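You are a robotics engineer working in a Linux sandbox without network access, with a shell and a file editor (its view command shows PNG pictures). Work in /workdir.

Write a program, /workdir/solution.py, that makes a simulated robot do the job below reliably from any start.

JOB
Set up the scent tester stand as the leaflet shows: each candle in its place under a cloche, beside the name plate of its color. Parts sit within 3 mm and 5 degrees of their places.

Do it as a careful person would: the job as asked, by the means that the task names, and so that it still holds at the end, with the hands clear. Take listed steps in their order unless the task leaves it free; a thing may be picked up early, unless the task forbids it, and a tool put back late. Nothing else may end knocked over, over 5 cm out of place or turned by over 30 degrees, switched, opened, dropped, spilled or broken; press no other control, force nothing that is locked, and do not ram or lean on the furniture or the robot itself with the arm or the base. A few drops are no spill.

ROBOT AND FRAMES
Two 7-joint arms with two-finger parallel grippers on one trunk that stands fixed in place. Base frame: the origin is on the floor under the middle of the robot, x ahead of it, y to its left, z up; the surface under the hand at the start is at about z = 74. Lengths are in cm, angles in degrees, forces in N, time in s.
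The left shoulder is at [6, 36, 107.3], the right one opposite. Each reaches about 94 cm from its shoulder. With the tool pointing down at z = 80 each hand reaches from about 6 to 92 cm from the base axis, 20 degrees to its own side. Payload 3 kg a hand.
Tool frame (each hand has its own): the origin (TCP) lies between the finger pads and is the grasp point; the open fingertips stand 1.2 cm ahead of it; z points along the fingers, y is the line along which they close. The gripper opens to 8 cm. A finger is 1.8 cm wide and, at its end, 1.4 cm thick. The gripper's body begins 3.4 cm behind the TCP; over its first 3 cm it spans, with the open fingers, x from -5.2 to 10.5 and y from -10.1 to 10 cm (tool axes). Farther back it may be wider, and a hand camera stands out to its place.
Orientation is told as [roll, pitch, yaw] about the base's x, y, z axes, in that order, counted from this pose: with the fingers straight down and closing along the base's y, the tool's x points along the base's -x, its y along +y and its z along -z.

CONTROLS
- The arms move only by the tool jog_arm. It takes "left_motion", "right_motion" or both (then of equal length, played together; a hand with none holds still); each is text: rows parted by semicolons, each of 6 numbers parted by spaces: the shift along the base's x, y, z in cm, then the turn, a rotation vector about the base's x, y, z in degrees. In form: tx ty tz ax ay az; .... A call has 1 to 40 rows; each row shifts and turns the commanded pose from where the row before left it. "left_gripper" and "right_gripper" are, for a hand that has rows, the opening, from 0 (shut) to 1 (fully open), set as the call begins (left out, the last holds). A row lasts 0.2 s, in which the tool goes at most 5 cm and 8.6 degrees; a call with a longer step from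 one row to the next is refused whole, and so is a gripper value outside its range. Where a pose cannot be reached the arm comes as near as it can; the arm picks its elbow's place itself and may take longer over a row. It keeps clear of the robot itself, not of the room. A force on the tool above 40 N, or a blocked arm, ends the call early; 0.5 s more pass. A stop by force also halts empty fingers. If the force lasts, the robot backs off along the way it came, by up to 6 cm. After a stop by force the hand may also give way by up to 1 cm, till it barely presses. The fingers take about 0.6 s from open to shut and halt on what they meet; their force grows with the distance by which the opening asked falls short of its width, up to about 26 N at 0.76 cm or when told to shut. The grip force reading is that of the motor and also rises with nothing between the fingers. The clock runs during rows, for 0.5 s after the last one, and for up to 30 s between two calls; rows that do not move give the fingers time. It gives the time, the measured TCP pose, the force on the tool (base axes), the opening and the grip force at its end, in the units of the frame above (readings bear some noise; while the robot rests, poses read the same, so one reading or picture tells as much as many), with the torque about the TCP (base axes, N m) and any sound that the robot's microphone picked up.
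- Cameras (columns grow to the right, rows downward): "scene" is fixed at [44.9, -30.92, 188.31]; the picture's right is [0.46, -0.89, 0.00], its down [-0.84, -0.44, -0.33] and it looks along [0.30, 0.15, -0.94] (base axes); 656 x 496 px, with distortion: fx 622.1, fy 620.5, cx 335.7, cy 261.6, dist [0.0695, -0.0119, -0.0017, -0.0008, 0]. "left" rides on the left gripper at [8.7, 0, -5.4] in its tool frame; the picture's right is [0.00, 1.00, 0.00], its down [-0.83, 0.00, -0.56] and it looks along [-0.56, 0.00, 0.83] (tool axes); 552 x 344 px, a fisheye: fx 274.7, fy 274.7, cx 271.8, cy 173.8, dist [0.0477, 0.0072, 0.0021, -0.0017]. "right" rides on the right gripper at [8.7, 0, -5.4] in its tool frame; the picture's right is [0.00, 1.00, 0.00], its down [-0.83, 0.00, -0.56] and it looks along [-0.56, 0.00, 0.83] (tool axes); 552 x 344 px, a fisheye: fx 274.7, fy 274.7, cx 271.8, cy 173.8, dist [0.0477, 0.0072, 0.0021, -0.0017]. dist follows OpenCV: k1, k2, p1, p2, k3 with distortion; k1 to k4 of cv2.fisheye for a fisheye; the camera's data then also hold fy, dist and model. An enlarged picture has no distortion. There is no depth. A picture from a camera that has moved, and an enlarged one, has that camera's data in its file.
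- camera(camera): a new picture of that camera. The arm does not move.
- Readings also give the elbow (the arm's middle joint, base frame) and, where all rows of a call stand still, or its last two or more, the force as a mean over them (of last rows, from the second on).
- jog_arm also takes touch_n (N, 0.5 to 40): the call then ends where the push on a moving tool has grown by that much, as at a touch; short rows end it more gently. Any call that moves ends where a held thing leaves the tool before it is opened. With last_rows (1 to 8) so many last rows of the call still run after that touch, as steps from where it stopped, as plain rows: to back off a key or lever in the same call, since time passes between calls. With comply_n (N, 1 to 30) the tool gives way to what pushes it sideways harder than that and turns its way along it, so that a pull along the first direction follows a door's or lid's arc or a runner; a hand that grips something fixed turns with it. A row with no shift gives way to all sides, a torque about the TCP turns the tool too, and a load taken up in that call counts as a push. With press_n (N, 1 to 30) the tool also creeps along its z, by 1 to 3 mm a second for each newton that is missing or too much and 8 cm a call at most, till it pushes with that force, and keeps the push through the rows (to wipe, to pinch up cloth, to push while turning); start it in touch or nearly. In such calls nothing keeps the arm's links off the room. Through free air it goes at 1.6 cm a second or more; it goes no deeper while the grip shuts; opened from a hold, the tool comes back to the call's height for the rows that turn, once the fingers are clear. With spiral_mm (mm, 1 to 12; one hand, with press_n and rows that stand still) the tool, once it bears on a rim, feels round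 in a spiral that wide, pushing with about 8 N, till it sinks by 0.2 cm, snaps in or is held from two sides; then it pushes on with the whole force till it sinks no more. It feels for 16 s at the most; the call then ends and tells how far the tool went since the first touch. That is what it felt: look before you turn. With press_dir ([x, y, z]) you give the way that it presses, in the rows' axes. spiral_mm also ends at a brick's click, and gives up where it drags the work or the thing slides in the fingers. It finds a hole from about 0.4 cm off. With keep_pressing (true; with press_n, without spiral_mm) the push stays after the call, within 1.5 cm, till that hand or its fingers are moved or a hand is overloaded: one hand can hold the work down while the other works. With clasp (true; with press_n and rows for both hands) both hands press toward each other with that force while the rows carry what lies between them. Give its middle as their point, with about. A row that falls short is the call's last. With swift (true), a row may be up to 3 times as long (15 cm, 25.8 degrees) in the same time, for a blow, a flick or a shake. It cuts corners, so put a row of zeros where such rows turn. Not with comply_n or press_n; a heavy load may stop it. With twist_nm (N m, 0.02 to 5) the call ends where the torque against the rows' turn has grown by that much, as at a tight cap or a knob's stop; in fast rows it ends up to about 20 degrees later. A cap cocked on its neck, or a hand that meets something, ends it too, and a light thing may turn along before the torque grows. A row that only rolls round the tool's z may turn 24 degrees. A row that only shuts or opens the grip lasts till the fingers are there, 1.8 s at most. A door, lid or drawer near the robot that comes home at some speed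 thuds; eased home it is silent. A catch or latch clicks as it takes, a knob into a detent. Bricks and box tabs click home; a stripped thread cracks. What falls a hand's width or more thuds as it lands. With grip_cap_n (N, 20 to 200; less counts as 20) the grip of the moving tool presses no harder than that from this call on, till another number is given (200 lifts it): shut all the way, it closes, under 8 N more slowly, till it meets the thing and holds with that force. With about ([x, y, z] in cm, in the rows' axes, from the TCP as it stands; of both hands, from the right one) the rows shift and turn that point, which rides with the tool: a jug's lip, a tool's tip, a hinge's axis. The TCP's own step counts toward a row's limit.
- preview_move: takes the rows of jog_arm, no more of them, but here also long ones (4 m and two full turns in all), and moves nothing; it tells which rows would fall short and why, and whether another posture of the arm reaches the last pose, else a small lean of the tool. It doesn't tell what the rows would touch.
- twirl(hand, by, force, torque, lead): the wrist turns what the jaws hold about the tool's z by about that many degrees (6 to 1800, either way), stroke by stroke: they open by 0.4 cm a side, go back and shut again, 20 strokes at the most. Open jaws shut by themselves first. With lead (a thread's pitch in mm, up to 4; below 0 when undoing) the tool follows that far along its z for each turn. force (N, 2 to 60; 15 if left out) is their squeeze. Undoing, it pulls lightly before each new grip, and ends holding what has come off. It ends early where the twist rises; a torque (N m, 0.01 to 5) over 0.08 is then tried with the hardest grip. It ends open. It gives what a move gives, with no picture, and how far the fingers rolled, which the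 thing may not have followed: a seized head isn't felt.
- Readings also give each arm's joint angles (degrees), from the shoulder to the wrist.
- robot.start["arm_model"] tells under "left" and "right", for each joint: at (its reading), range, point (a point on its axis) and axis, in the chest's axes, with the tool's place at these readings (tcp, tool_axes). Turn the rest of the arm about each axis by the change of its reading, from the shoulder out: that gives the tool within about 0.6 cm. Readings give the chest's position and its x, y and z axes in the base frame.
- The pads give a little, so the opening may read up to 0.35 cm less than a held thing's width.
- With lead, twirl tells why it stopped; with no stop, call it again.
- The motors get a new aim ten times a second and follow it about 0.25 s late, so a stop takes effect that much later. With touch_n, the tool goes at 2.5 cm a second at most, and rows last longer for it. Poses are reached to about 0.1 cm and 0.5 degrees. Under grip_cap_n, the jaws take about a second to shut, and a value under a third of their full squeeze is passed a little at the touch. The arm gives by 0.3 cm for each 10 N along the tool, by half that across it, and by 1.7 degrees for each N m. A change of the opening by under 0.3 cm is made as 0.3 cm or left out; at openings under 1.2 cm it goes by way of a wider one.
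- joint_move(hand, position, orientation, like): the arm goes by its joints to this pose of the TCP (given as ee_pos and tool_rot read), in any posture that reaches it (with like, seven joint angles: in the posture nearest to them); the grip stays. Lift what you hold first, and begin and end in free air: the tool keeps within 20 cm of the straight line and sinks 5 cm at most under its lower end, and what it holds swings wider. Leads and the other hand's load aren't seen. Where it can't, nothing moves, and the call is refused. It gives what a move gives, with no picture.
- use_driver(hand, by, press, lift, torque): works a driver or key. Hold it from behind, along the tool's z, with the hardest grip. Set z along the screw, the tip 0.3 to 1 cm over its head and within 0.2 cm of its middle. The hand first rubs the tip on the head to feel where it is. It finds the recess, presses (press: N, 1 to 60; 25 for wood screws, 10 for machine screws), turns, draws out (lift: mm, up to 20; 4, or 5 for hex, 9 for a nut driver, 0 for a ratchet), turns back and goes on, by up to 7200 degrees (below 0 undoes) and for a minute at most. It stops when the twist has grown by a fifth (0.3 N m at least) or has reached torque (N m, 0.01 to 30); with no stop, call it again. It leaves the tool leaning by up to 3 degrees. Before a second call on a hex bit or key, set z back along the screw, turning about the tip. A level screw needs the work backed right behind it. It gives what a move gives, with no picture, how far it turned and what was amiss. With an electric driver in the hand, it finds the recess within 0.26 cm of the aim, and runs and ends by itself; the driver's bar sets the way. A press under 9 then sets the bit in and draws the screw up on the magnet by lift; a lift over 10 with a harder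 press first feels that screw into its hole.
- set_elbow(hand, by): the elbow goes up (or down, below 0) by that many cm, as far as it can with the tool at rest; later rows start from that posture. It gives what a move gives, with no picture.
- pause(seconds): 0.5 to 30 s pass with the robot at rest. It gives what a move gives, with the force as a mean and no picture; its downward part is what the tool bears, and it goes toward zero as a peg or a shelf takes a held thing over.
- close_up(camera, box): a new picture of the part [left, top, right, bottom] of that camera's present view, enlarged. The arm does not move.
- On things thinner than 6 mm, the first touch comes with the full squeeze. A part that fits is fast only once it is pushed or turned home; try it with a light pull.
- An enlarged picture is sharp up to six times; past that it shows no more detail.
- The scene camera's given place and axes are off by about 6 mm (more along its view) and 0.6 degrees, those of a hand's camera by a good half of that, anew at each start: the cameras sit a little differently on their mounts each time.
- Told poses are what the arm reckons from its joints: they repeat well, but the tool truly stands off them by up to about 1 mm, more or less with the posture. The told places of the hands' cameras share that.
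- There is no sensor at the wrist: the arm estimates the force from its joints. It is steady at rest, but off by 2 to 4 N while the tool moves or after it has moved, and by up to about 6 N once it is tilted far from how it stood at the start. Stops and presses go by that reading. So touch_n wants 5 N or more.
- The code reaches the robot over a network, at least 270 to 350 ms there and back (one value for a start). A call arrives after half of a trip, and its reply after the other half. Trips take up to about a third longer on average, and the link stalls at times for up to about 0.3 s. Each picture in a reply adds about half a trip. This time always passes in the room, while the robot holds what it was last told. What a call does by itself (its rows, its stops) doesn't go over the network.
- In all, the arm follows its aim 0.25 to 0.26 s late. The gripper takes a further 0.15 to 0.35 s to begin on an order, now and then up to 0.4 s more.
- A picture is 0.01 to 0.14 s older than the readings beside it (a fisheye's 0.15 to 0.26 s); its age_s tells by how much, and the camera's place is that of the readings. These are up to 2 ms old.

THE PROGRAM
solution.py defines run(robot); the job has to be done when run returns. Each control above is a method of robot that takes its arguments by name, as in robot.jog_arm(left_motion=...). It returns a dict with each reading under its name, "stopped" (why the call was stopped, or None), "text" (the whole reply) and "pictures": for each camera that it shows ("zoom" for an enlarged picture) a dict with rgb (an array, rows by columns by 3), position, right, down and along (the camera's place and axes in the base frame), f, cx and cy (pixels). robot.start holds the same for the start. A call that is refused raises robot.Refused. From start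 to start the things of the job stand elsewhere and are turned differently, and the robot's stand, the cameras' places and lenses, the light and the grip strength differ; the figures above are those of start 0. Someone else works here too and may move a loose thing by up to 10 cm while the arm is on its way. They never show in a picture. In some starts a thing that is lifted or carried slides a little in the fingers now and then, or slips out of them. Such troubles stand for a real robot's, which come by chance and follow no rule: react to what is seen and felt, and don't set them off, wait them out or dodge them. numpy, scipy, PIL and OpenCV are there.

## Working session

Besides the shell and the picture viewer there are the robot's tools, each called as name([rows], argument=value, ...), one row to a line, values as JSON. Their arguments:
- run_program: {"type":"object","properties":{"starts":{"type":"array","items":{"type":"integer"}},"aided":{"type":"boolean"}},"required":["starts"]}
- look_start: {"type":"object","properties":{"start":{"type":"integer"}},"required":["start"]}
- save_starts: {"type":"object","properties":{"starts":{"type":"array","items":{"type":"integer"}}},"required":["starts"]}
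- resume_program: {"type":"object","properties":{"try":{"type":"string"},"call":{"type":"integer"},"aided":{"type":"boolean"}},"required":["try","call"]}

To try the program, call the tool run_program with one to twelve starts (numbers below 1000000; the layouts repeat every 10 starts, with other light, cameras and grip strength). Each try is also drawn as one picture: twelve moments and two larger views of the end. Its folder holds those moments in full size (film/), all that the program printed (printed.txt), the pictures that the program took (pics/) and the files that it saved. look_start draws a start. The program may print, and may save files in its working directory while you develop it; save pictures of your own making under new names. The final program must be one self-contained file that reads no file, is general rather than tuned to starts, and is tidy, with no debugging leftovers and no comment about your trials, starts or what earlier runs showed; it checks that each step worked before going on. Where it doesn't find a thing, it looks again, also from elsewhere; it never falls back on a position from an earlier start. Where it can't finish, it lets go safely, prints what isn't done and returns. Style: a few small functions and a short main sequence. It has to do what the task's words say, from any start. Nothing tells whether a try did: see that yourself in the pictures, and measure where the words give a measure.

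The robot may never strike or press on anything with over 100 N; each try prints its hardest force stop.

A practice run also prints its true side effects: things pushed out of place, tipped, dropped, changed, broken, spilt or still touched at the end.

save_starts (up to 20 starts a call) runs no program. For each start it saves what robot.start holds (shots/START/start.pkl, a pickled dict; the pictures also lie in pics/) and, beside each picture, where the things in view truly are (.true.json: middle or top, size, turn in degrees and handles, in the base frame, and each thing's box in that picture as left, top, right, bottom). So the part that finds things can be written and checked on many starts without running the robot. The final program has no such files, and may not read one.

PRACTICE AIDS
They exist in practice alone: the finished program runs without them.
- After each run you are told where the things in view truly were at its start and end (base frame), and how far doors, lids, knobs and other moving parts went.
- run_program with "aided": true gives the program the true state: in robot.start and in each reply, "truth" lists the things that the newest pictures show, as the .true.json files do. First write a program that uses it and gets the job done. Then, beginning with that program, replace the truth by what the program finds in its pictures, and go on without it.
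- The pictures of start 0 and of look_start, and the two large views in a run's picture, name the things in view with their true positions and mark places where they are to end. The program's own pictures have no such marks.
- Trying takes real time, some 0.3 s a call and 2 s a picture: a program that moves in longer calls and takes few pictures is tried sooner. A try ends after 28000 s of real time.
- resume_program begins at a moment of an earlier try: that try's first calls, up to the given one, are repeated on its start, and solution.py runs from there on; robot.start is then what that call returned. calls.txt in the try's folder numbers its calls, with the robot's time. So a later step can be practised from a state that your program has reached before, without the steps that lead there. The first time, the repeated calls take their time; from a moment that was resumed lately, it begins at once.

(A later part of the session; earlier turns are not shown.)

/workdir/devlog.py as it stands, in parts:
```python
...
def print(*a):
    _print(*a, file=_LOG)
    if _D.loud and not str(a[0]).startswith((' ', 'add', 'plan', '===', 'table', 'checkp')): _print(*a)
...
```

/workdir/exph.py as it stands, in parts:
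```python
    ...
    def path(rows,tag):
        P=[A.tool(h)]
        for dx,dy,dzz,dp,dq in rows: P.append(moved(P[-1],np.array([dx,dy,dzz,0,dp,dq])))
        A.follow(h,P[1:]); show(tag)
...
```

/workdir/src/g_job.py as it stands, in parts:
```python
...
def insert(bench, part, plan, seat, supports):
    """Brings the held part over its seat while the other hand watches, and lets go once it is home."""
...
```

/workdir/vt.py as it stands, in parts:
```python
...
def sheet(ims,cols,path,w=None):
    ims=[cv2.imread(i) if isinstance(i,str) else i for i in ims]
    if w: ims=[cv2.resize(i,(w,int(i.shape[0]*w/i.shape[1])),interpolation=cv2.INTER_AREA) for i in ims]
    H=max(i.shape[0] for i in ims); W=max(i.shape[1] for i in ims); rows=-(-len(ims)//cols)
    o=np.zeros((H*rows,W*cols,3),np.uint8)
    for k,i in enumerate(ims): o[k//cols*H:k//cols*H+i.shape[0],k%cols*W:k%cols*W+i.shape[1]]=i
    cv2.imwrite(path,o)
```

```bash
cd /workdir && sed -n 1330,1640p solution.py
```

```text
def set_down(bench, part, plan, place):
    """Stands the held part at a place; one that is held by its end comes down on its other end first."""
    hand, goal = plan.hand, place @ about((13.5, 0, 0), "y", -3 * (plan.hold is PINCH))
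    carry(bench, part, hand, above(goal, 5), far=True)
    check_held(bench, part, plan)
    carry(bench, part, hand, above(goal, 1.5), pace=1)
    carry(bench, part, hand, above(goal, -0.6), pace=0.15, touch_n=GENTLE)
    release(bench, plan)
    part.T = place


def roomiest(bench, part, plan, seat):
    """The turn at which the fingers, as they really hold a round part, have most room at its seat."""
    off_centre = between(plan.grip, inv(part.T) @ bench.tool(plan.hand))[:3] * [1, 1, 0]
    options = [plan.end @ flat(0, 0, 0, yaw) for yaw in (0, -3, 3, -6, 6, -9, 9)]
    return easiest(plan.hand, seat, options, shifted(plan.grip, off_centre), plan.gap, Solids(bench.around(part)))[0]


def lower(bench, part, plan, seat, supports):
    """Lines the held part up just over its seat by both cameras, and lowers it. Tells whether it is home."""
    hand, entry = plan.hand, ENTRY[part.kind]

    def goal(height=0.0):
        return above(seat() @ plan.end, height)

    def home():
        return seated(part, goal(), 0.45, min(0.3 + entry / 10, 0.45))

    for _ in range(3):
        carry(bench, part, hand, goal(entry + 0.5), pace=0.5, touch_n=GENTLE)
        check_held(bench, part, plan, supports)
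        if near(part, goal(entry + 0.5), 0.2, 0.35):
            break
    carry(bench, part, hand, goal(entry + 0.3), pace=0.2)
    carry(bench, part, hand, goal(-0.15 if part.clear else -0.3), pace=0.2, touch_n=PUSH.get(part.kind, GENTLE))
    check_held(bench, part, plan, supports)
    if not part.clear and not home() and near(part, goal(), 0.45, entry + 0.15):  # it bears on its seat's rim
        with riding(bench, part, hand):
            bench.follow(hand, [bench.tool(hand)] * 2, press_n=10, spiral_mm=3.5, press_dir=[0, 0, -1])
        check_held(bench, part, plan, supports)
    return home()


def insert(bench, part, plan, seat, supports):
    """Brings the held part over its seat while the other hand watches, and lets go once it is home."""
    hand, entry, goal = plan.hand, ENTRY[part.kind], seat() @ plan.end
    carry(bench, part, hand, above(goal, entry + 2.5), far=True)
    tool = goal @ inv(part.T) @ bench.tool(hand)
    tools = [tool, bench.tool(hand), above(tool, 10)]
    bench.travel(OTHER[hand], bench.viewpoint(OTHER[hand], part, above(goal, entry / 2), tools), gap=8)
    for _ in range(4):
        check_held(bench, part, plan, supports)
        if part.round:
            plan = plan._replace(end=roomiest(bench, part, plan, seat()))
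        if lower(bench, part, plan, seat, supports):
            break
        carry(bench, part, hand, above(part.T, entry + 0.5), pace=0.5)
    else:
        bench.lost.append(bench.stand[0])
        raise Trouble(f"the {part.name} does not go home")
    release(bench, plan)
    part.T = seat()
    bench.measure(part, hand, supports, SEATED.get(part.kind, PLACED))
    if not seated(part, seat(), 0.3):
        raise Trouble(f"the {part.name} does not sit right")


def let_go(bench):
    """Stands what a hand still holds at a safe place, and takes both hands out of the way."""
    if bench.load and holds(bench, bench.load[1]):
        part, plan, place = bench.load
        carry(bench, part, plan.hand, above(part.T, 4), pace=1)
        bench.go_home(OTHER[plan.hand])
        try:
            set_down(bench, part, plan, place)
        except Trouble:
            bench.glide(plan.hand, above(bench.tool(plan.hand), -6), pace=0.3, touch_n=GENTLE)
    bench.load = None
    for hand in HANDS:
        if bench.gap(hand) < 7.5 and bench.squeezes(hand):
            bench.set_gap(hand, bench.gap(hand) + 0.8)
    bench.go_home(*sorted(HANDS, key=lambda hand: -bench.tool(hand)[2, 3]))


def persist(bench, part, step):
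    """Repeats a step till it gives a result; after trouble the part is looked for anew."""
    for _ in range(7):
        try:
            if bench.lost:
                let_go(bench)
            for other in list(dict.fromkeys(bench.lost)):
                bench.find_again(other)
            bench.lost = []
            if result := step():
                return result
        except Trouble as trouble:
            print(f"Trying again: {trouble}.")
            bench.lost.append(part)
    raise Stuck(f"the {part.name} could not be moved")


def push(bench, part, hand, start, end):
    """Pushes a fallen part along what it lies on, with shut fingers."""
    confirm(bench, part, bench.visit(hand, above(start, 12), gap=0))
    if bench.glide(hand, above(start, 3), pace=1.5):
        bench.glide(hand, above(start, -0.1), pace=0.2, touch_n=GENTLE)
    if bench.tool(hand)[2, 3] < start[2, 3] + 0.5:
        bench.glide(hand, shifted(bench.tool(hand), between(start, end)[:3] + 0.1 * UP), pace=0.4, touch_n=15)
        part.T = shifted(part.T, between(start, bench.tool(hand))[:3] * [0.9, 0.9, 0])
    bench.glide(hand, above(bench.tool(hand), 6), pace=1)
    if Solids(bench.stand).distance(start[:3, 3]) < 6:
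        bench.lost.append(bench.stand[0])  # it is light enough to have gone along


def ways_to_take(bench, part):
    """The ways to take a part. While there is none, the loose things that crowd it, or a hand at it, are moved."""
    ways = takes(part, part.T, bench.around(part))
    if ways:
        return ways
    loose = [other for other in bench.parts if other.round and other is not part and other not in bench.stand]
    hands = [bench.part(plan.hand, above(part.T @ plan.start @ plan.grip, -depth))
             for plan in takes(part, part.T, bench.around(part, *loose))[:1] for depth in (0, 4, 8)]
    room = {other: Solids([part, *hands[:1]]).distance(other.points()).min() for other in loose}
    for other in sorted(loose, key=room.get):
        if not ways and room[other] < 3 and takes(other, other.T, bench.around(other)):
            put_aside(bench, other, keep_off=hands)
            ways = takes(part, part.T, bench.around(part))
    return ways


def put_aside(bench, part, places=(), keep_off=(), then=None):
    """Moves a part to one of some places or to a free one; if asked, to one from where it can go on to a pose."""
    def step():
        ways = ways_to_take(bench, part)
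        for place in [*places, *free_places(bench, part, resting(part.kind, part.T), keep_off)]:
            plan = plan_move(bench, part, ways, place)
            if plan and (then is None or plan_move(bench, part, takes(part, place, bench.around(part)), then)):
                pick(bench, part, plan, place)
                set_down(bench, part, plan, place @ plan.end)
                if lies(part.route[0]):
                    bench.lost.append(part)  # it settles as it is let go
                return True
        shove = lies(part.T) and plan_push(bench, part)
        if shove:
            push(bench, part, *shove)
        raise Trouble(f"there was no room to take the {part.name}")
    persist(bench, part, step)


def install(bench, part, seat, supports):
    """Puts a part in its seat, which is a function of the supports as they stand."""
    def step():
        if not part.round and any(near(part, seat() @ turn, 0.3) for turn in turns(part)):
            return True
        if upended(part.kind, part.T):
            return put_aside(bench, part)
        if part.round and lies(part.T):
            places = free_places(bench, part, np.eye(4))[:5]
            return put_aside(bench, part, places, then=places[0])
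        plan = plan_move(bench, part, ways_to_take(bench, part), seat())
        if plan is None:
            return put_aside(bench, part, then=seat())
        pick(bench, part, plan, seat())
        insert(bench, part, plan, seat, supports)
        return True
    persist(bench, part, step)
    bench.stand.append(part)
    part.seat, part.supports = seat, supports
    if part.kind == "plate":
        part.T, part.care = seat(), 3  # its slot tells its place better than pictures do
    return part


def faults(bench, parts):
    """Looks at some placed parts, and gives those that are gone or out of place, and the plates that lean."""
    shares = bench.look_over(parts)
    amiss = [part for part in parts if shares[part] < SURE or not seated(part, part.seat(), 0.35, 0.5)]
    plates = [part for part in parts if part.kind == "plate" and part not in amiss]
    return amiss, [plate for plate in plates if abs(plate.T[:3, 2] @ plate.seat()[:3, 1]) > np.radians(3.7)]


def nudge(bench, hand, start, end):
    bench.visit(hand, above(start, 10), gap=0)
    if bench.glide(hand, above(start, 2), pace=1.5) and bench.glide(hand, start, pace=0.3, touch_n=GENTLE):
        bench.glide(hand, end, end, start, pace=0.15)
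    bench.glide(hand, above(bench.tool(hand), 8), pace=1)


def reseat(bench, part):
    """Puts a part back in its seat. A cloche that has left it may have taken its candle along."""
    bench.stand.remove(part)
    bench.lost.append(part)
    persist(bench, part, lambda: True)
    if part.clear and norm(between(part.T, part.seat())[:3]) > 0.6:
        put_aside(bench, part)
        inspect(bench, [min(bench.placed("candle"), key=lambda candle: norm(between(candle.T, part.seat())[:3]))])
    install(bench, part, part.seat, part.supports)


def inspect(bench, parts):
    """Puts right those of some placed parts that have been disturbed since. Gives those that still are."""
    for rounds_left in (2, 1, 0):
        amiss, leaning = persist(bench, bench.stand[0], lambda: faults(bench, parts))
        if not (rounds_left and amiss + leaning):
            return amiss + leaning
        for way in filter(None, (plan_nudge(bench, plate, plate.seat()) for plate in leaning)):
            nudge(bench, *way)
        for part in amiss:
            reseat(bench, part)


def slide_base(bench, base):
    """Clears the way and draws the base, by its round well, square to the robot and near enough for both arms."""
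    def sweep(y):
        near, square = flat(66.8, y, bench.table, yaw_of(base.T)), flat(66.8, y, bench.table, -90)
        return [moved(A, between(A, B) * share) for A, B in ((base.T, near), (near, square))
                for share in np.linspace(0, 1, int(norm(between(A, B)) / 0.8) + 2)[1:]]

    def in_way(poses):
        swept = Solids([Part("base", T) for T in poses])
        return [p for p in bench.around(base)[1:] if swept.distance(p.points()).min() < (1 if p.round else 0.4)]

    def step():
        poses = min((sweep(base.T[1, 3] + dy) for dy in (0, -1, 1, -2, 2, -3)),
                    key=lambda poses: sum(1 if p.round else 99 for p in in_way(poses)))
        for part in in_way(poses):
            put_aside(bench, part, keep_off=[Part("base", T) for T in [base.T, *poses[::4], poses[-1]]])
        solids, passed = Solids(bench.around(base)), (base.T, poses[len(poses) // 2], poses[-1])
        hooks = [(hand, aimed(WELL + [0, 0, 1.8], yaw)) for hand in HANDS for yaw in range(0, 360, 30)]
        hand, hook = min(hooks, key=lambda h: sum(strain(h[0], T @ h[1], 1, solids) for T in passed))
        confirm(bench, base, bench.visit(hand, above(base.T @ hook, 15), gap=0, grip_cap_n=200))
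        T = base.T @ hook
        if not (bench.glide(hand, above(T, 3)) and bench.glide(hand, T, pace=0.2, touch_n=GENTLE)):
            raise Trouble("the fingers missed the base's well")
        bench.set_gap(hand, 2)
        bench.follow(hand, [T @ hook for T in sweep(poses[-1][1, 3])])
        base.T = bench.tool(hand) @ inv(hook)
        base.T = flat(*base.T[:2, 3], bench.table, yaw_of(base.T))
        bench.set_gap(hand, 0)
        bench.glide(hand, above(bench.tool(hand), 4), pace=1)
        if bench.refit(base, [bench.visit(hand, viewing(base.T[:3, 3], 0, 0, 30), gap=8)], reach=2) < SEEN:
            raise Trouble("the base did not follow")
        return near(base, poses[-1], 1)
    persist(bench, base, step)


# ---------------------------------------------------------------- the job


def on(support, place):
    return lambda: support.T @ pose(place)


def across(sides, place):
    """A seat that spans the same place on the left and on the right side."""
    def seat():
        left, right = (apply(side.T, place) for side in sides)
        return flat(*(left + right) / 2, np.degrees(np.arctan2(*(right - left)[1::-1])))
    return seat


def bring_forward(bench, base):
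    """Moves the loose things that would be hard to get at once the frame stands."""
    frame = [Part("side", base.T @ pose(GROOVE * [x, 1, 1])) for x in (-1, 1)]
    frame.append(Part("header", base.T @ pose(GROOVE * [0, 1, 1] + NOTCH)))

    def handy(part, T):
        return any(plan.cost < 3 for plan in takes(part, T, frame + bench.around(part)[:1]))

    for part in [part for part in bench.parts if part.round and not handy(part, part.T)]:
        places = (T for T in free_places(bench, part, np.eye(4)) if T[0, 3] < 72 and handy(part, T))
        put_aside(bench, part, list(islice(places, 3)))


def assemble(bench):
    bench.survey()
    base, header = bench.stand[0], bench.kit("header")[0]
    slide_base(bench, base)
    put_aside(bench, header, [base.T @ pose(LEDGE)])  # once the sides stand, the arm can't get at the header's rack
    bring_forward(bench, base)
    sides = [install(bench, side, on(base, GROOVE * [x, 1, 1]), [base])
             for x, side in zip((-1, 1), sorted(bench.kit("side"), key=lambda part: -part.T[1, 3]))]
    low, high = (install(bench, tier, across(sides, step), [base, *sides])
                 for tier, step in zip(bench.kit("tier"), STEPS))
    install(bench, header, across(sides, NOTCH), [high, *sides])
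    places = {"green": (low, 1), "purple": (low, -1), "pink": (high, 1), "yellow": (high, -1)}
    for kind, place in (("plate", SLOT), ("candle", DISH)):
        for colour, (tier, x) in places.items():
            install(bench, bench.kit(kind, colour)[0], on(tier, place * [x, 1, 1]), [base, tier])
    inspect(bench, bench.placed("plate", "candle"))
    for tier, x in places.values():
        cloche = min(bench.kit("cloche"), key=lambda part: norm(part.T[:3, 3] - base.T[:3, 3]))
        install(bench, cloche, on(tier, (DISH[0] * x, 0, 1.2)), [base, tier])
    install(bench, bench.kit("cup")[0], on(base, WELL), [base, low])
    disturbed = inspect(bench, bench.placed("plate", "cloche"))
    if disturbed:
        raise Stuck(f"the {' and the '.join(part.name for part in disturbed)} could not be set right")


def run(robot):
    bench = Bench(robot)
    try:
        assemble(bench)
        print("The stand is set up.")
    except (Trouble, Stuck, robot.Refused) as trouble:
        left = [part.name for part in bench.parts if part not in bench.stand and "rack" not in part.kind]
        print(f"The stand is not finished, as {trouble}." + f" Still to be placed: {', '.join(left)}." * bool(left))
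    with suppress(Trouble, robot.Refused):
        let_go(bench)
```

```bash
cd /workdir && cat > tmp/calltypes.py <<'E'
import sys,glob,re
d=sys.argv[1]
calls=[l.split() for l in open(d+'/calls.txt')]
# runs of >=5 camera calls with no close_up in between -> look_round
seq=[(int(c[0]),float(c[1]),c[3]) for c in calls]
cams=[(n,t,k) for n,t,k in seq if k in('camera','close_up')]
print(' '.join(f"{n}{'z' if k=='close_up' else ''}" for n,t,k in cams))
E
python tmp/calltypes.py runs/064_start315; echo; python tmp/calltypes.py runs/064_start311; grep -n "315" -A32 ends064.py | head -60
```

```text
3 5 7 9 12 14 16 18 20 22 24 26 29 31 33 35 38 46 48 59 60 62 64 70 75 78 86 91 94 95z 97 98z 101 102z 105 106z 109 114 117 118z 120 121z 124 125z 128 129z 132 137 141 142z 144 145z 148 149z 152 153z 156 161 165 166z 168 169z 172 173z 176 177z 180 185 188 189z 191 192z 195 196z 199 200z 203 208 215 220 224 226 228 230 236 241 245 247 249 251 256 261 265 267 269 272 277 280 281z 283 284z 287 288z 291 292z 295 300 303 304z 306 307z 310 311z 314 315z 318 323 327 330 332 337 340 345 349 350z 352 353z 355 356z 359 360z 363 364z 368 373 376 377z 379 380z 383 384z 387 388z 391 396 399 400z 402 403z 406 407z 410 411z 414 419 422 423z 425 426z 429 430z 433 434z 437 442 445 446z 448 449z 452 453z 456 457z 460 465 468 469z 471 472z 475 476z 479 480z 483 484z 487 488z 490 497 499 501 506 508 510 515 518 519z 521 522z 525 526z 529 530z 533 538 541 542z 544 545z 548 549z 552 553z 556 561 564 565z 567 568z 571 572z 575 576z 579 584 588 589z 591 592z 595 596z 599 600z 603 608 612 613z 615 616z 619 620z 623 624z 627 628z 634 635z

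3 5 7 9 12 14 16 18 20 22 24 26 29 31 33 35 38 45 51 56 58 60 62 67 69 75 83 85 94 95 97 99 105 110 113 114z 116 117z 120 121z 124 125z 128 133 136 137z 139 140z 143 144z 147 148z 151 156 160 162 164 166 168 170 172 174 176 178 180 182 185 187 189 191 194 199 203 204z 206 207z 210 211z 214 215z 218 223 227 228z 230 231z 234 235z 238 239z 242 247 250 251z 253 254z 257 258z 261 262z 265 270 273 274z 276 277z 280 281z 284 285z 288 293 296 297z 299 300z 303 304z 307 308z 311 316 319 320z 322 323z 326 327z 330 331z 334 339 342 343z 345 346z 349 350z 353 354z 357 362 365 366z 368 369z 372 373z 376 377z 380 385 388 389z 391 392z 395 396z 399 400z 407 412 415 416z 418 419z 422 423z 426 427z 430 435 438 439z 441 442z 445 446z 449 450z 453 454z 457 458z 460 465 468 469z 471 472z 475 476z 479 480z 483 488 491 492z 494 495z 498 499z 502 503z 506 511 514 515z 517 518z 521 522z 525 526z 529 534 537 538z 540 541z 544 545z 548 549z 552 557 560 561z 563 564z 567 568z 571 572z 575 576z 579 580z
14:315:[(66.7,-9.1),(68.9,2.9),(68.9,-21.1),(63.9,-9.1),(70.6,-9.0),(75.4,-9.1),(64.0,-17.4),(70.6,-17.3),(64.0,-0.8),(70.6,-0.7),(63.9,-6.4),(63.9,-11.9),(70.5,-6.2),(70.6,-11.9),(58.1,-9.1)]}
```

```bash
cd /workdir && ls runs/064_start315/pics/*.png | xargs -n1 basename | sed 's/.png//' | tr '\n' ' '; echo; ls runs/064_start311/pics/*.png | xargs -n1 basename | sed 's/.png//' | tr '\n' ' '
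```

```text
000_left 000_right 000_scene 004_left 006_left 009_left 011_left 016_right 018_right 021_right 023_right 026_right 028_right 031_right 033_right 039_left 041_left 044_left 046_left 052_right 063_right 065_right 079_left 080_right 082_right 085_right 093_right 098_right 102_right 111_right 117_right 121_right 122_zoom 124_right 125_zoom 129_right 130_zoom 133_right 134_zoom 138_right 143_right 147_right 148_zoom 150_right 151_zoom 154_right 155_zoom 159_right 160_zoom 163_left 169_left 174_left 175_zoom 177_left 178_zoom 181_left 182_zoom 185_left 186_zoom 190_left 195_left 200_left 201_zoom 203_left 204_zoom 207_left 208_zoom 211_left 212_zoom 216_right 221_right 225_right 226_zoom 228_right 229_zoom 232_right 233_zoom 236_right 237_zoom 241_left 246_left 254_right 260_right 264_right 266_right 268_right 271_right 277_right 283_right 287_right 289_right 291_right 294_right 299_right 305_right 309_right 311_right 313_right 317_left 322_left 325_left 326_zoom 328_left 329_zoom 332_left 333_zoom 336_left 337_zoom 341_left 346_left 349_left 350_zoom 352_left 353_zoom 356_left 357_zoom 360_left 361_zoom 365_left 370_left 374_left 378_right 380_right 385_right 389_left 394_left 398_left 399_zoom 401_left 402_zoom 404_left 405_zoom 408_left 409_zoom 412_left 413_zoom 418_left 423_left 426_left 427_zoom 429_left 430_zoom 433_left 434_zoom 437_left 438_zoom 442_right 447_right 450_right 451_zoom 453_right 454_zoom 457_right 458_zoom 461_right 462_zoom 466_left 471_left 474_left 475_zoom 477_left 478_zoom 481_left 482_zoom 485_left 486_zoom 489_right 495_right 498_right 499_zoom 501_right 502_zoom 505_right 506_zoom 509_right 510_zoom 513_left 518_left 522_left 523_zoom 525_left 526_zoom 529_left 530_zoom 533_left 534_zoom 537_left 538_zoom 541_right 542_zoom 544_right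 551_right 554_right 556_right 561_right 563_right 565_right 570_right 573_right 574_zoom 577_right 578_zoom 581_right 582_zoom 585_right 586_zoom 589_right 594_right 597_right 598_zoom 600_right 601_zoom 604_right 605_zoom 608_right 609_zoom 613_right 618_right 621_right 622_zoom 624_right 625_zoom 628_right 629_zoom 632_right 633_zoom 636_right 641_right 646_right 647_zoom 649_right 650_zoom 653_right 654_zoom 657_right 658_zoom 661_right 666_right 670_right 671_zoom 673_right 674_zoom 677_right 678_zoom 681_right 682_zoom 686_left 687_zoom 693_right 694_zoom 
000_left 000_right 000_scene 004_left 006_left 009_left 011_left 016_right 018_right 021_right 023_right 026_right 028_right 031_right 033_right 039_left 041_left 044_left 046_left 052_right 061_right 070_right 077_right 079_right 081_right 084_right 089_right 092_right 099_right 109_right 111_right 122_left 123_right 125_right 127_right 135_right 140_right 144_right 145_zoom 147_right 148_zoom 151_right 152_zoom 156_right 157_zoom 160_right 166_right 169_right 170_zoom 173_right 174_zoom 177_right 178_zoom 181_right 182_zoom 186_left 191_left 195_left 198_left 200_left 202_left 204_left 206_left 208_left 211_left 213_left 215_left 217_left 219_left 222_right 225_right 227_right 229_right 232_left 237_left 242_left 243_zoom 245_left 246_zoom 249_left 250_zoom 253_left 254_zoom 258_left 263_left 267_left 268_zoom 270_left 271_zoom 275_left 276_zoom 279_left 280_zoom 283_right 289_right 292_right 293_zoom 295_right 296_zoom 299_right 300_zoom 303_right 304_zoom 308_left 313_left 316_left 317_zoom 319_left 320_zoom 324_left 325_zoom 328_left 329_zoom 332_left 337_left 341_left 342_zoom 344_left 345_zoom 348_left 349_zoom 352_left 353_zoom 356_left 362_left 365_left 366_zoom 368_left 369_zoom 372_left 373_zoom 376_left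 377_zoom 380_left 386_left 389_left 390_zoom 392_left 393_zoom 396_left 397_zoom 400_left 401_zoom 405_left 410_left 413_left 414_zoom 416_left 417_zoom 420_left 421_zoom 424_left 425_zoom 429_left 434_left 437_left 438_zoom 440_left 441_zoom 444_left 445_zoom 448_left 449_zoom 457_right 462_right 465_right 466_zoom 468_right 469_zoom 472_right 473_zoom 477_right 478_zoom 481_left 486_left 489_left 490_zoom 492_left 493_zoom 496_left 497_zoom 500_left 501_zoom 505_left 506_zoom 509_right 510_zoom 512_right 517_right 520_right 521_zoom 523_right 524_zoom 527_right 528_zoom 531_right 532_zoom 536_right 541_right 544_right 545_zoom 547_right 548_zoom 551_right 552_zoom 555_right 556_zoom 559_right 565_right 568_right 569_zoom 571_right 572_zoom 575_right 576_zoom 579_right 580_zoom 583_right 588_right 592_right 593_zoom 595_right 596_zoom 599_right 600_zoom 603_right 604_zoom 607_right 612_right 615_right 616_zoom 618_right 619_zoom 622_right 623_zoom 626_right 627_zoom 631_left 632_zoom 635_right 636_zoom 
```

```bash
cd /workdir && cat > tmp/cs.py <<'E'
import sys,glob,cv2
sys.path.insert(0,'/workdir')
import vt
d,lo,hi,out=sys.argv[1],int(sys.argv[2]),int(sys.argv[3]),sys.argv[4]
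ims=[]
for f in sorted(glob.glob(d+'/pics/*.png')):
    b=f.split('/')[-1]; n=int(b[:3])
    if lo<=n<=hi and 'zoom' not in b:
        i=cv2.imread(f); cv2.putText(i,b[:-4],(5,25),0,0.8,(0,255,255),2); ims.append(i)
vt.sheet(ims,4,out,w=480)
E
python tmp/cs.py runs/064_start315 241 322 tmp/s315a.png; python tmp/cs.py runs/064_start315 365 404 tmp/s315b.png; python tmp/cs.py runs/064_start311 186 242 tmp/s311a.png
```

```text
(no output)
```

View /workdir/tmp/s315a.png

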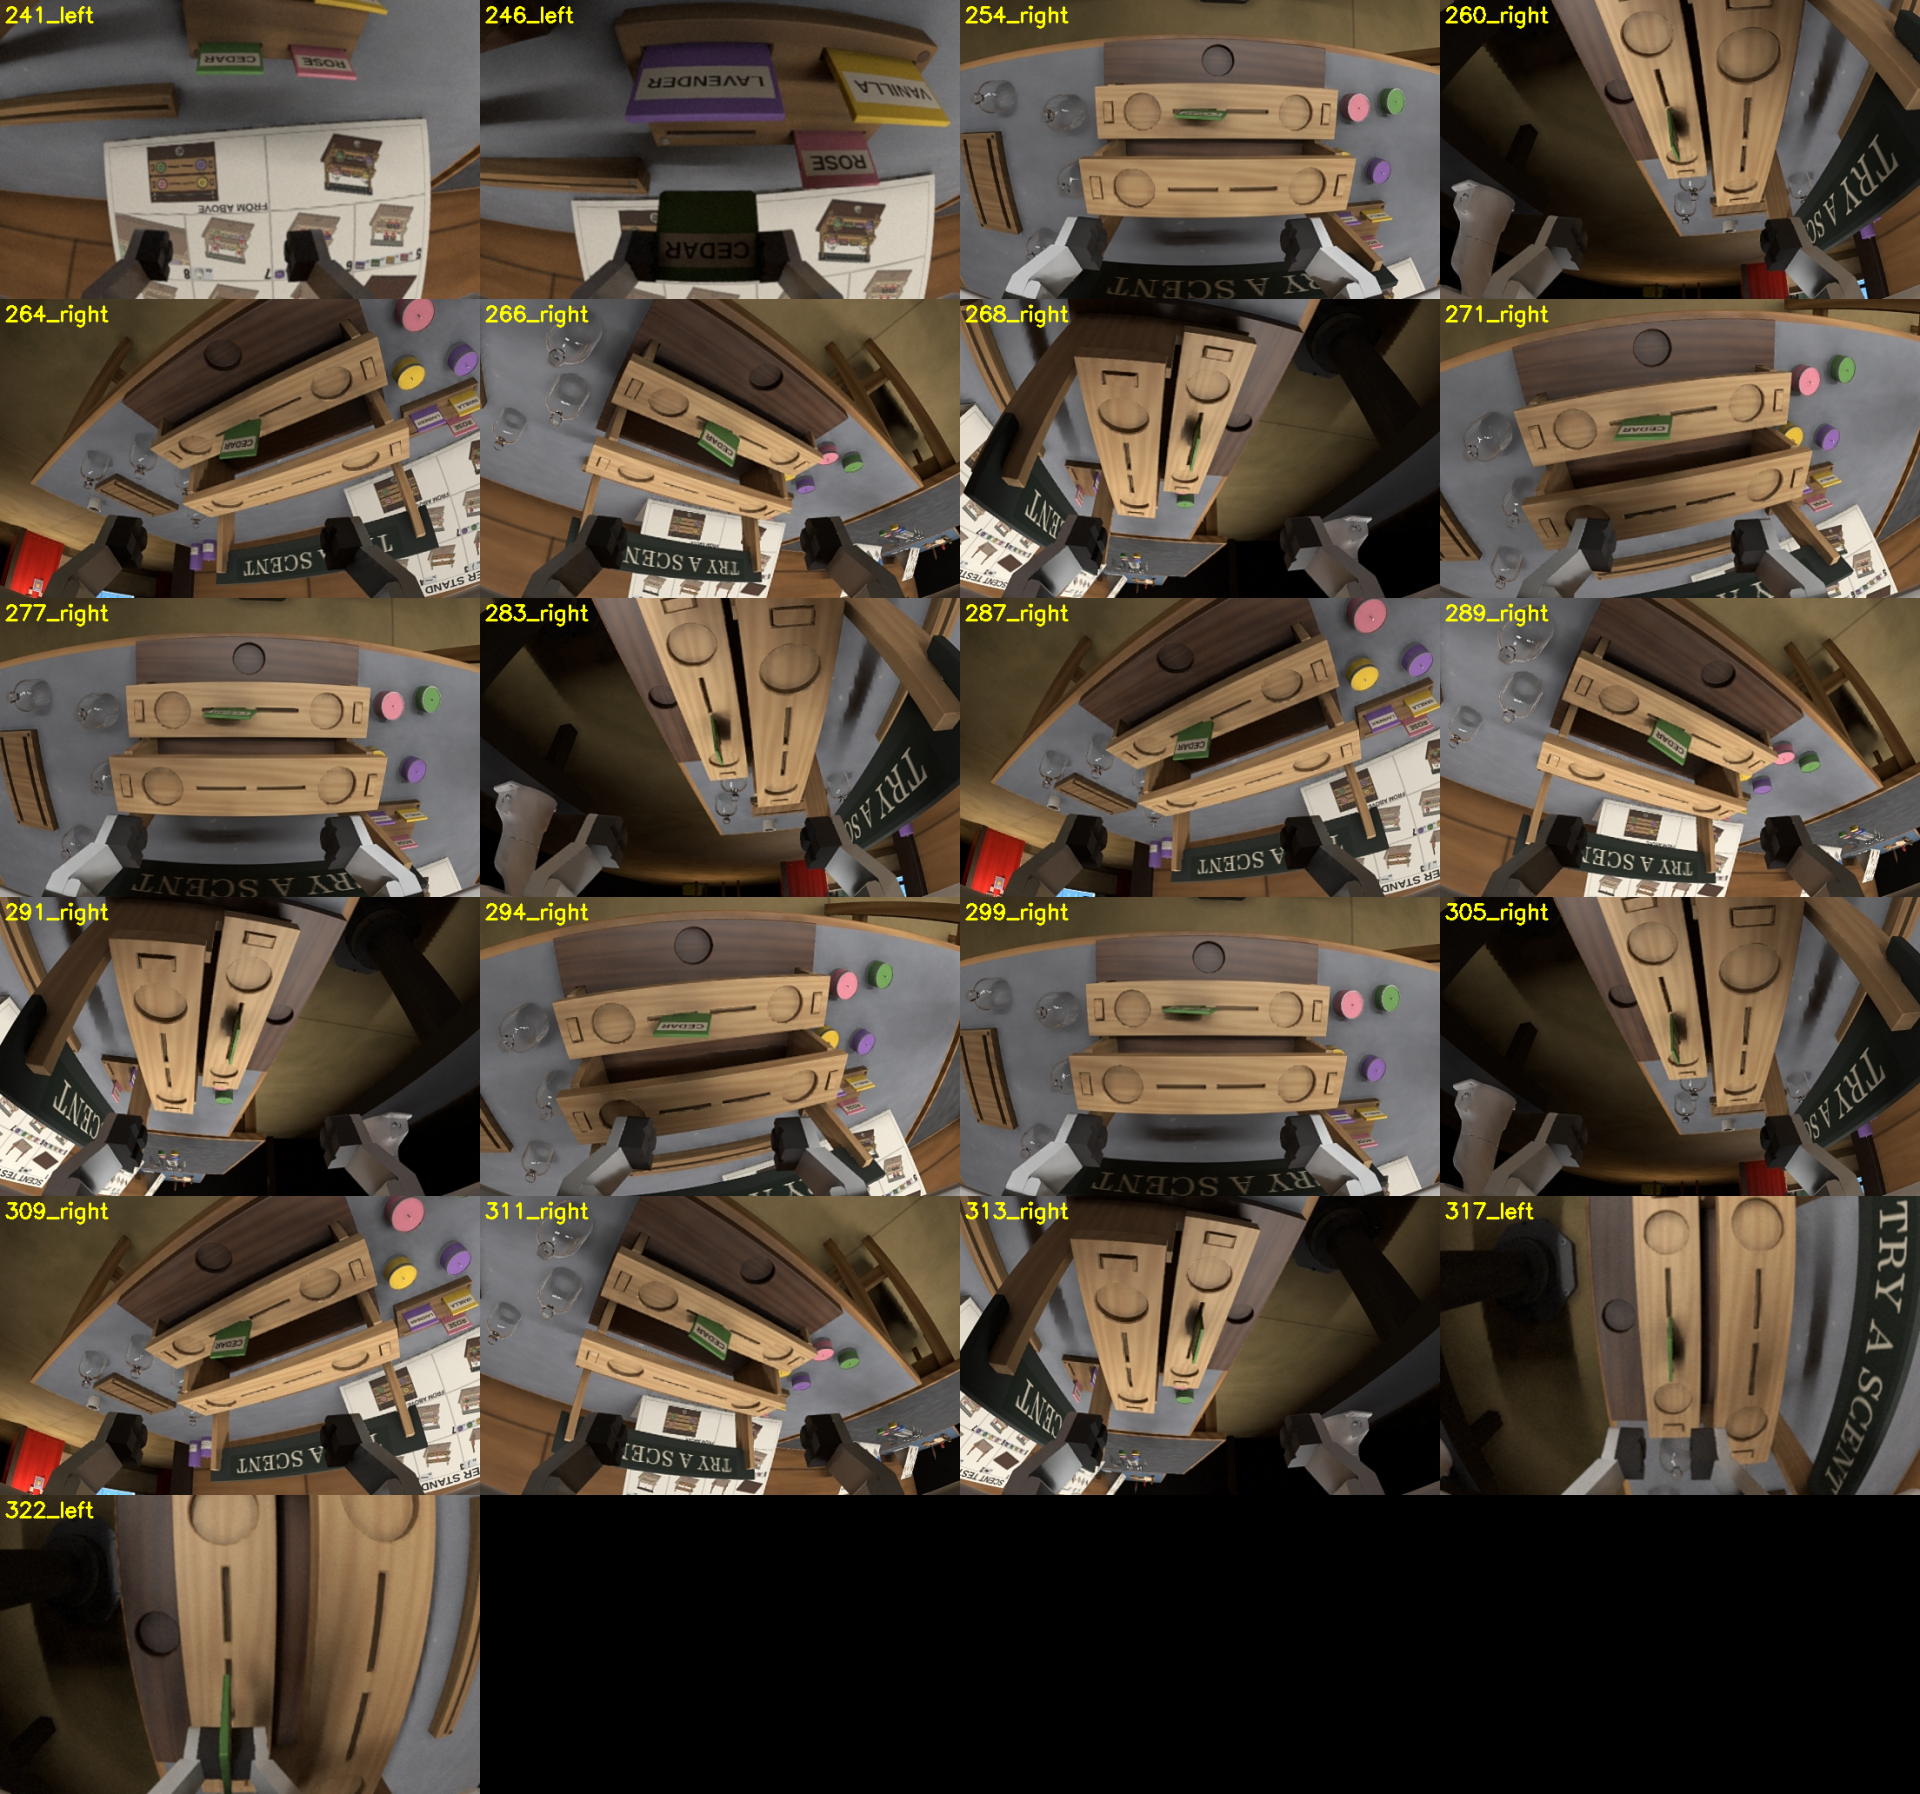

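View /workdir/tmp/s315b.png

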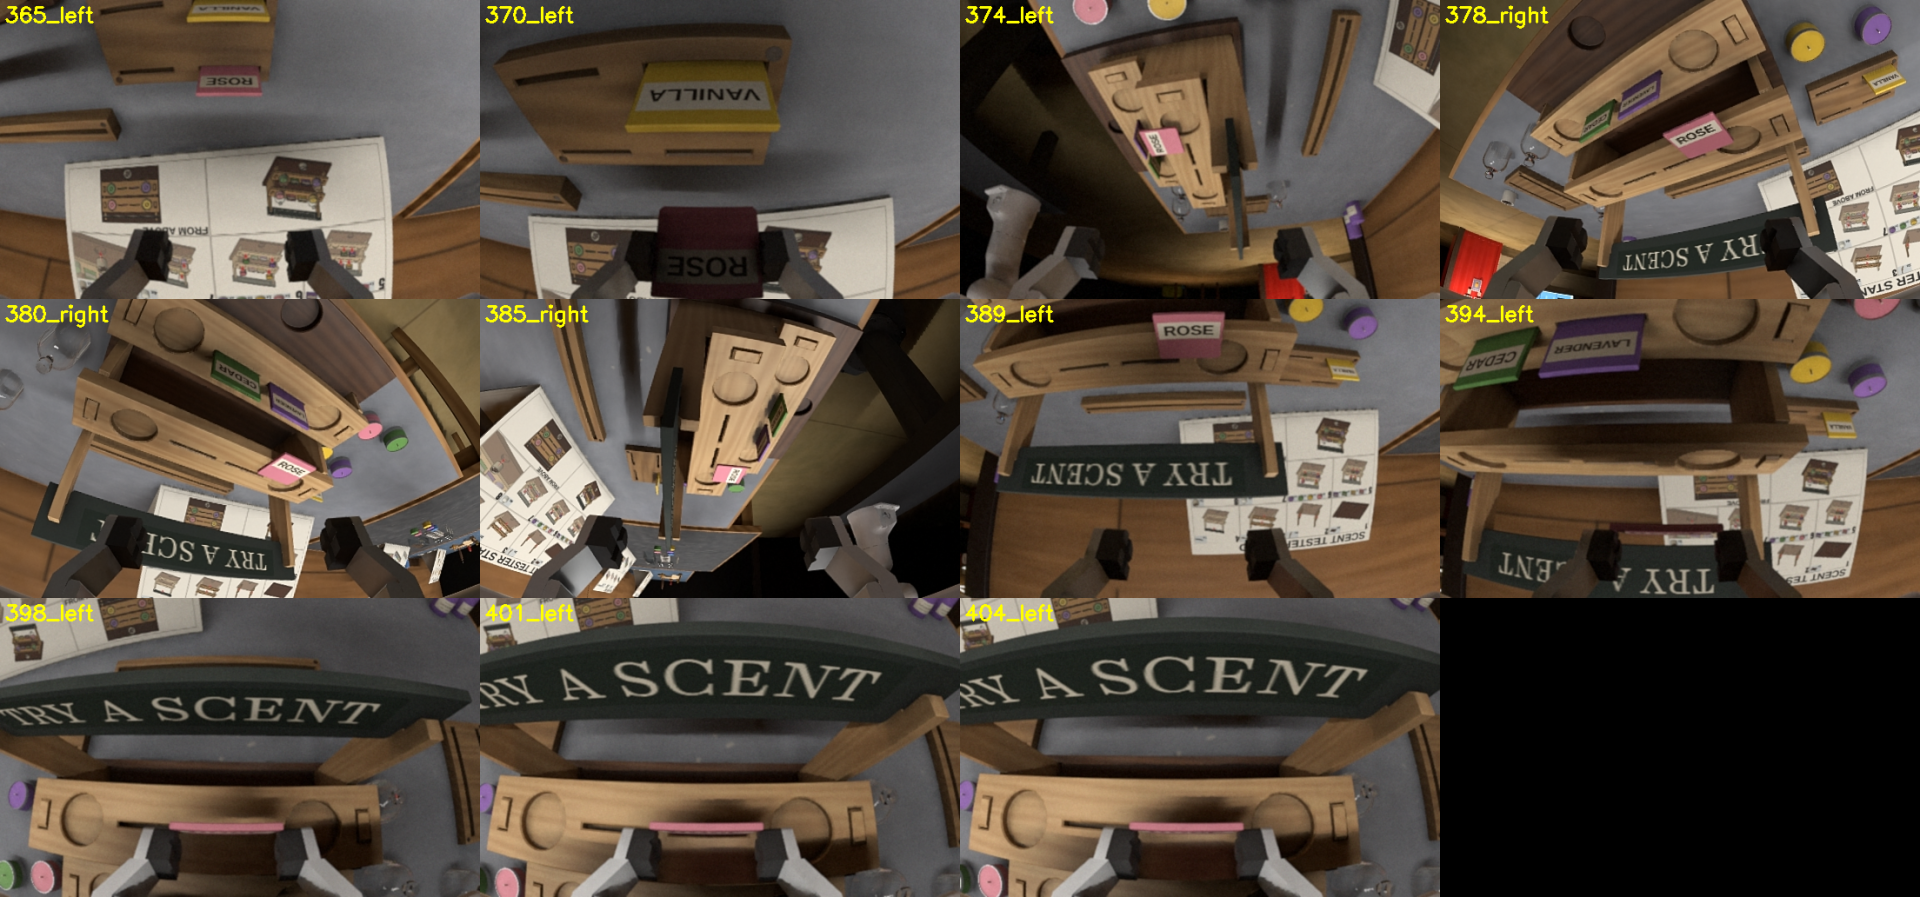

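View /workdir/tmp/s311a.png

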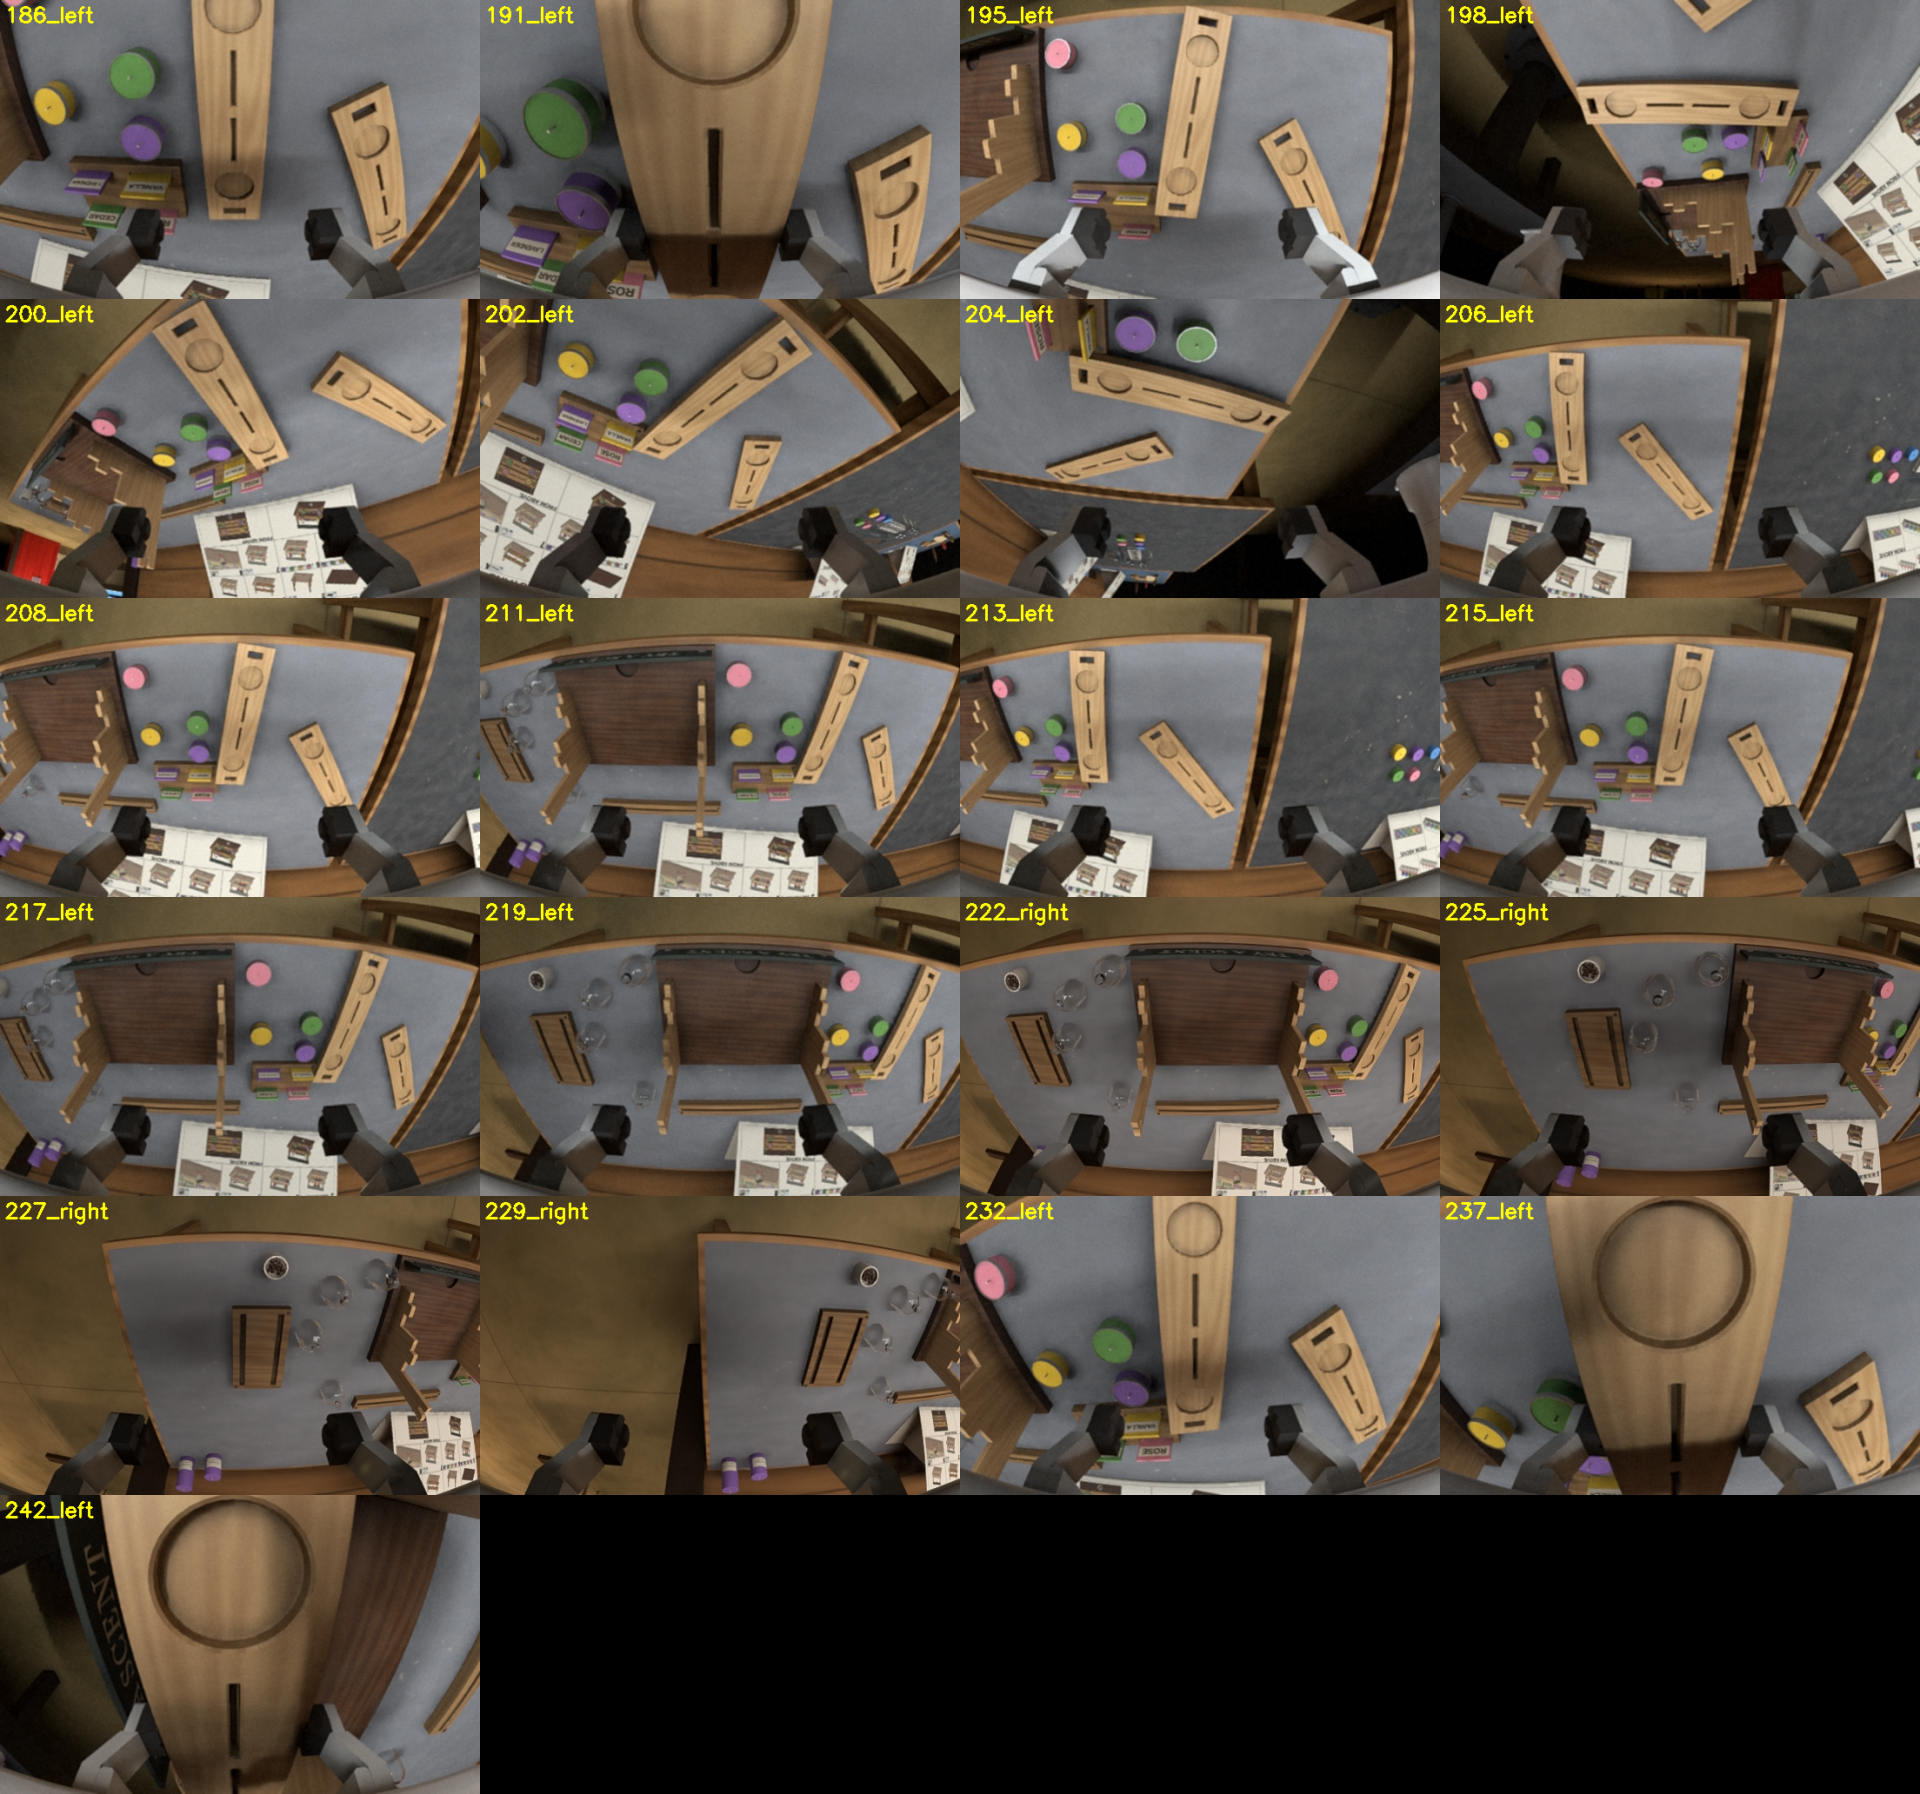

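```bash
cd /workdir && for s in 303 305 306 310 311; do echo == $s; cat runs/064_start$s/printed.txt; ls runs/064_start$s/pics/*.png | xargs -n1 basename | sed 's/.png//' | python -c "
import sys
n=[l.strip() for l in sys.stdin]
run=[]
for b in n+['999_zoom']:
    if 'zoom' in b:
        if len(run)>4: print(run[0],'..',run[-1],len(run))
        run=[]
    else: run.append(b)
"; done
```

```text
== 303
Trying again: the fingers missed the green candle.
The stand is set up.
000_left .. 119_right 32
348_right .. 387_right 9
== 305
Trying again: the green candle is not in the fingers.
Trying again: the cloche does not sit right.
The stand is set up.
000_left .. 119_right 32
341_right .. 375_right 9
522_left .. 542_right 8
== 306
Trying again: the yellow candle is not in the fingers.
The stand is set up.
000_left .. 135_right 35
433_left .. 462_left 9
== 310
Trying again: the tier is not in the fingers.
Trying again: the cloche does not sit right.
The stand is set up.
000_left .. 098_right 29
168_left .. 195_left 8
491_right .. 520_right 8
== 311
Trying again: the fingers missed the cup.
Trying again: the left hand was stopped on its way.
The stand is set up.
000_left .. 144_right 38
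186_left .. 242_left 21
```

```bash
cd /workdir && cat > tmp/cs2.py <<'E'
import sys,glob,cv2
sys.path.insert(0,'/workdir')
import vt
ims=[]
for s,lo,hi,n in ((303,348,387,4),(305,341,375,4),(305,515,542,8),(306,433,462,4),(310,168,195,4),(310,484,520,8)):
    fs=[f for f in sorted(glob.glob(f'runs/064_start{s}/pics/*.png')) if lo<=int(f.split('/')[-1][:3])<=hi][:n]
    for f in fs:
        i=cv2.imread(f)
        if i.shape[0]>344:
            k=344/i.shape[0]; i=cv2.resize(i,None,fx=k,fy=k)
        i=cv2.copyMakeBorder(i,0,344-i.shape[0],0,552-i.shape[1],0)
        cv2.putText(i,f"{s} "+f.split('/')[-1][:-4],(5,25),0,0.8,(0,255,255),2); ims.append(i)
vt.sheet(ims,4,'tmp/retries.png',w=460)
E
python tmp/cs2.py
```

```text
(no output)
```

View /workdir/tmp/retries.png

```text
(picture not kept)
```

```bash
cd /workdir && cmp solution.py runs/064_start315/solution.py && cmp solution.py runs/064_start302/solution.py && echo "solution.py is the file that ran"; grep -n -E "truth|open\(|imwrite|pickle" solution.py || echo "no file access or truth use"
```

```text
solution.py is the file that ran
no file access or truth use
```

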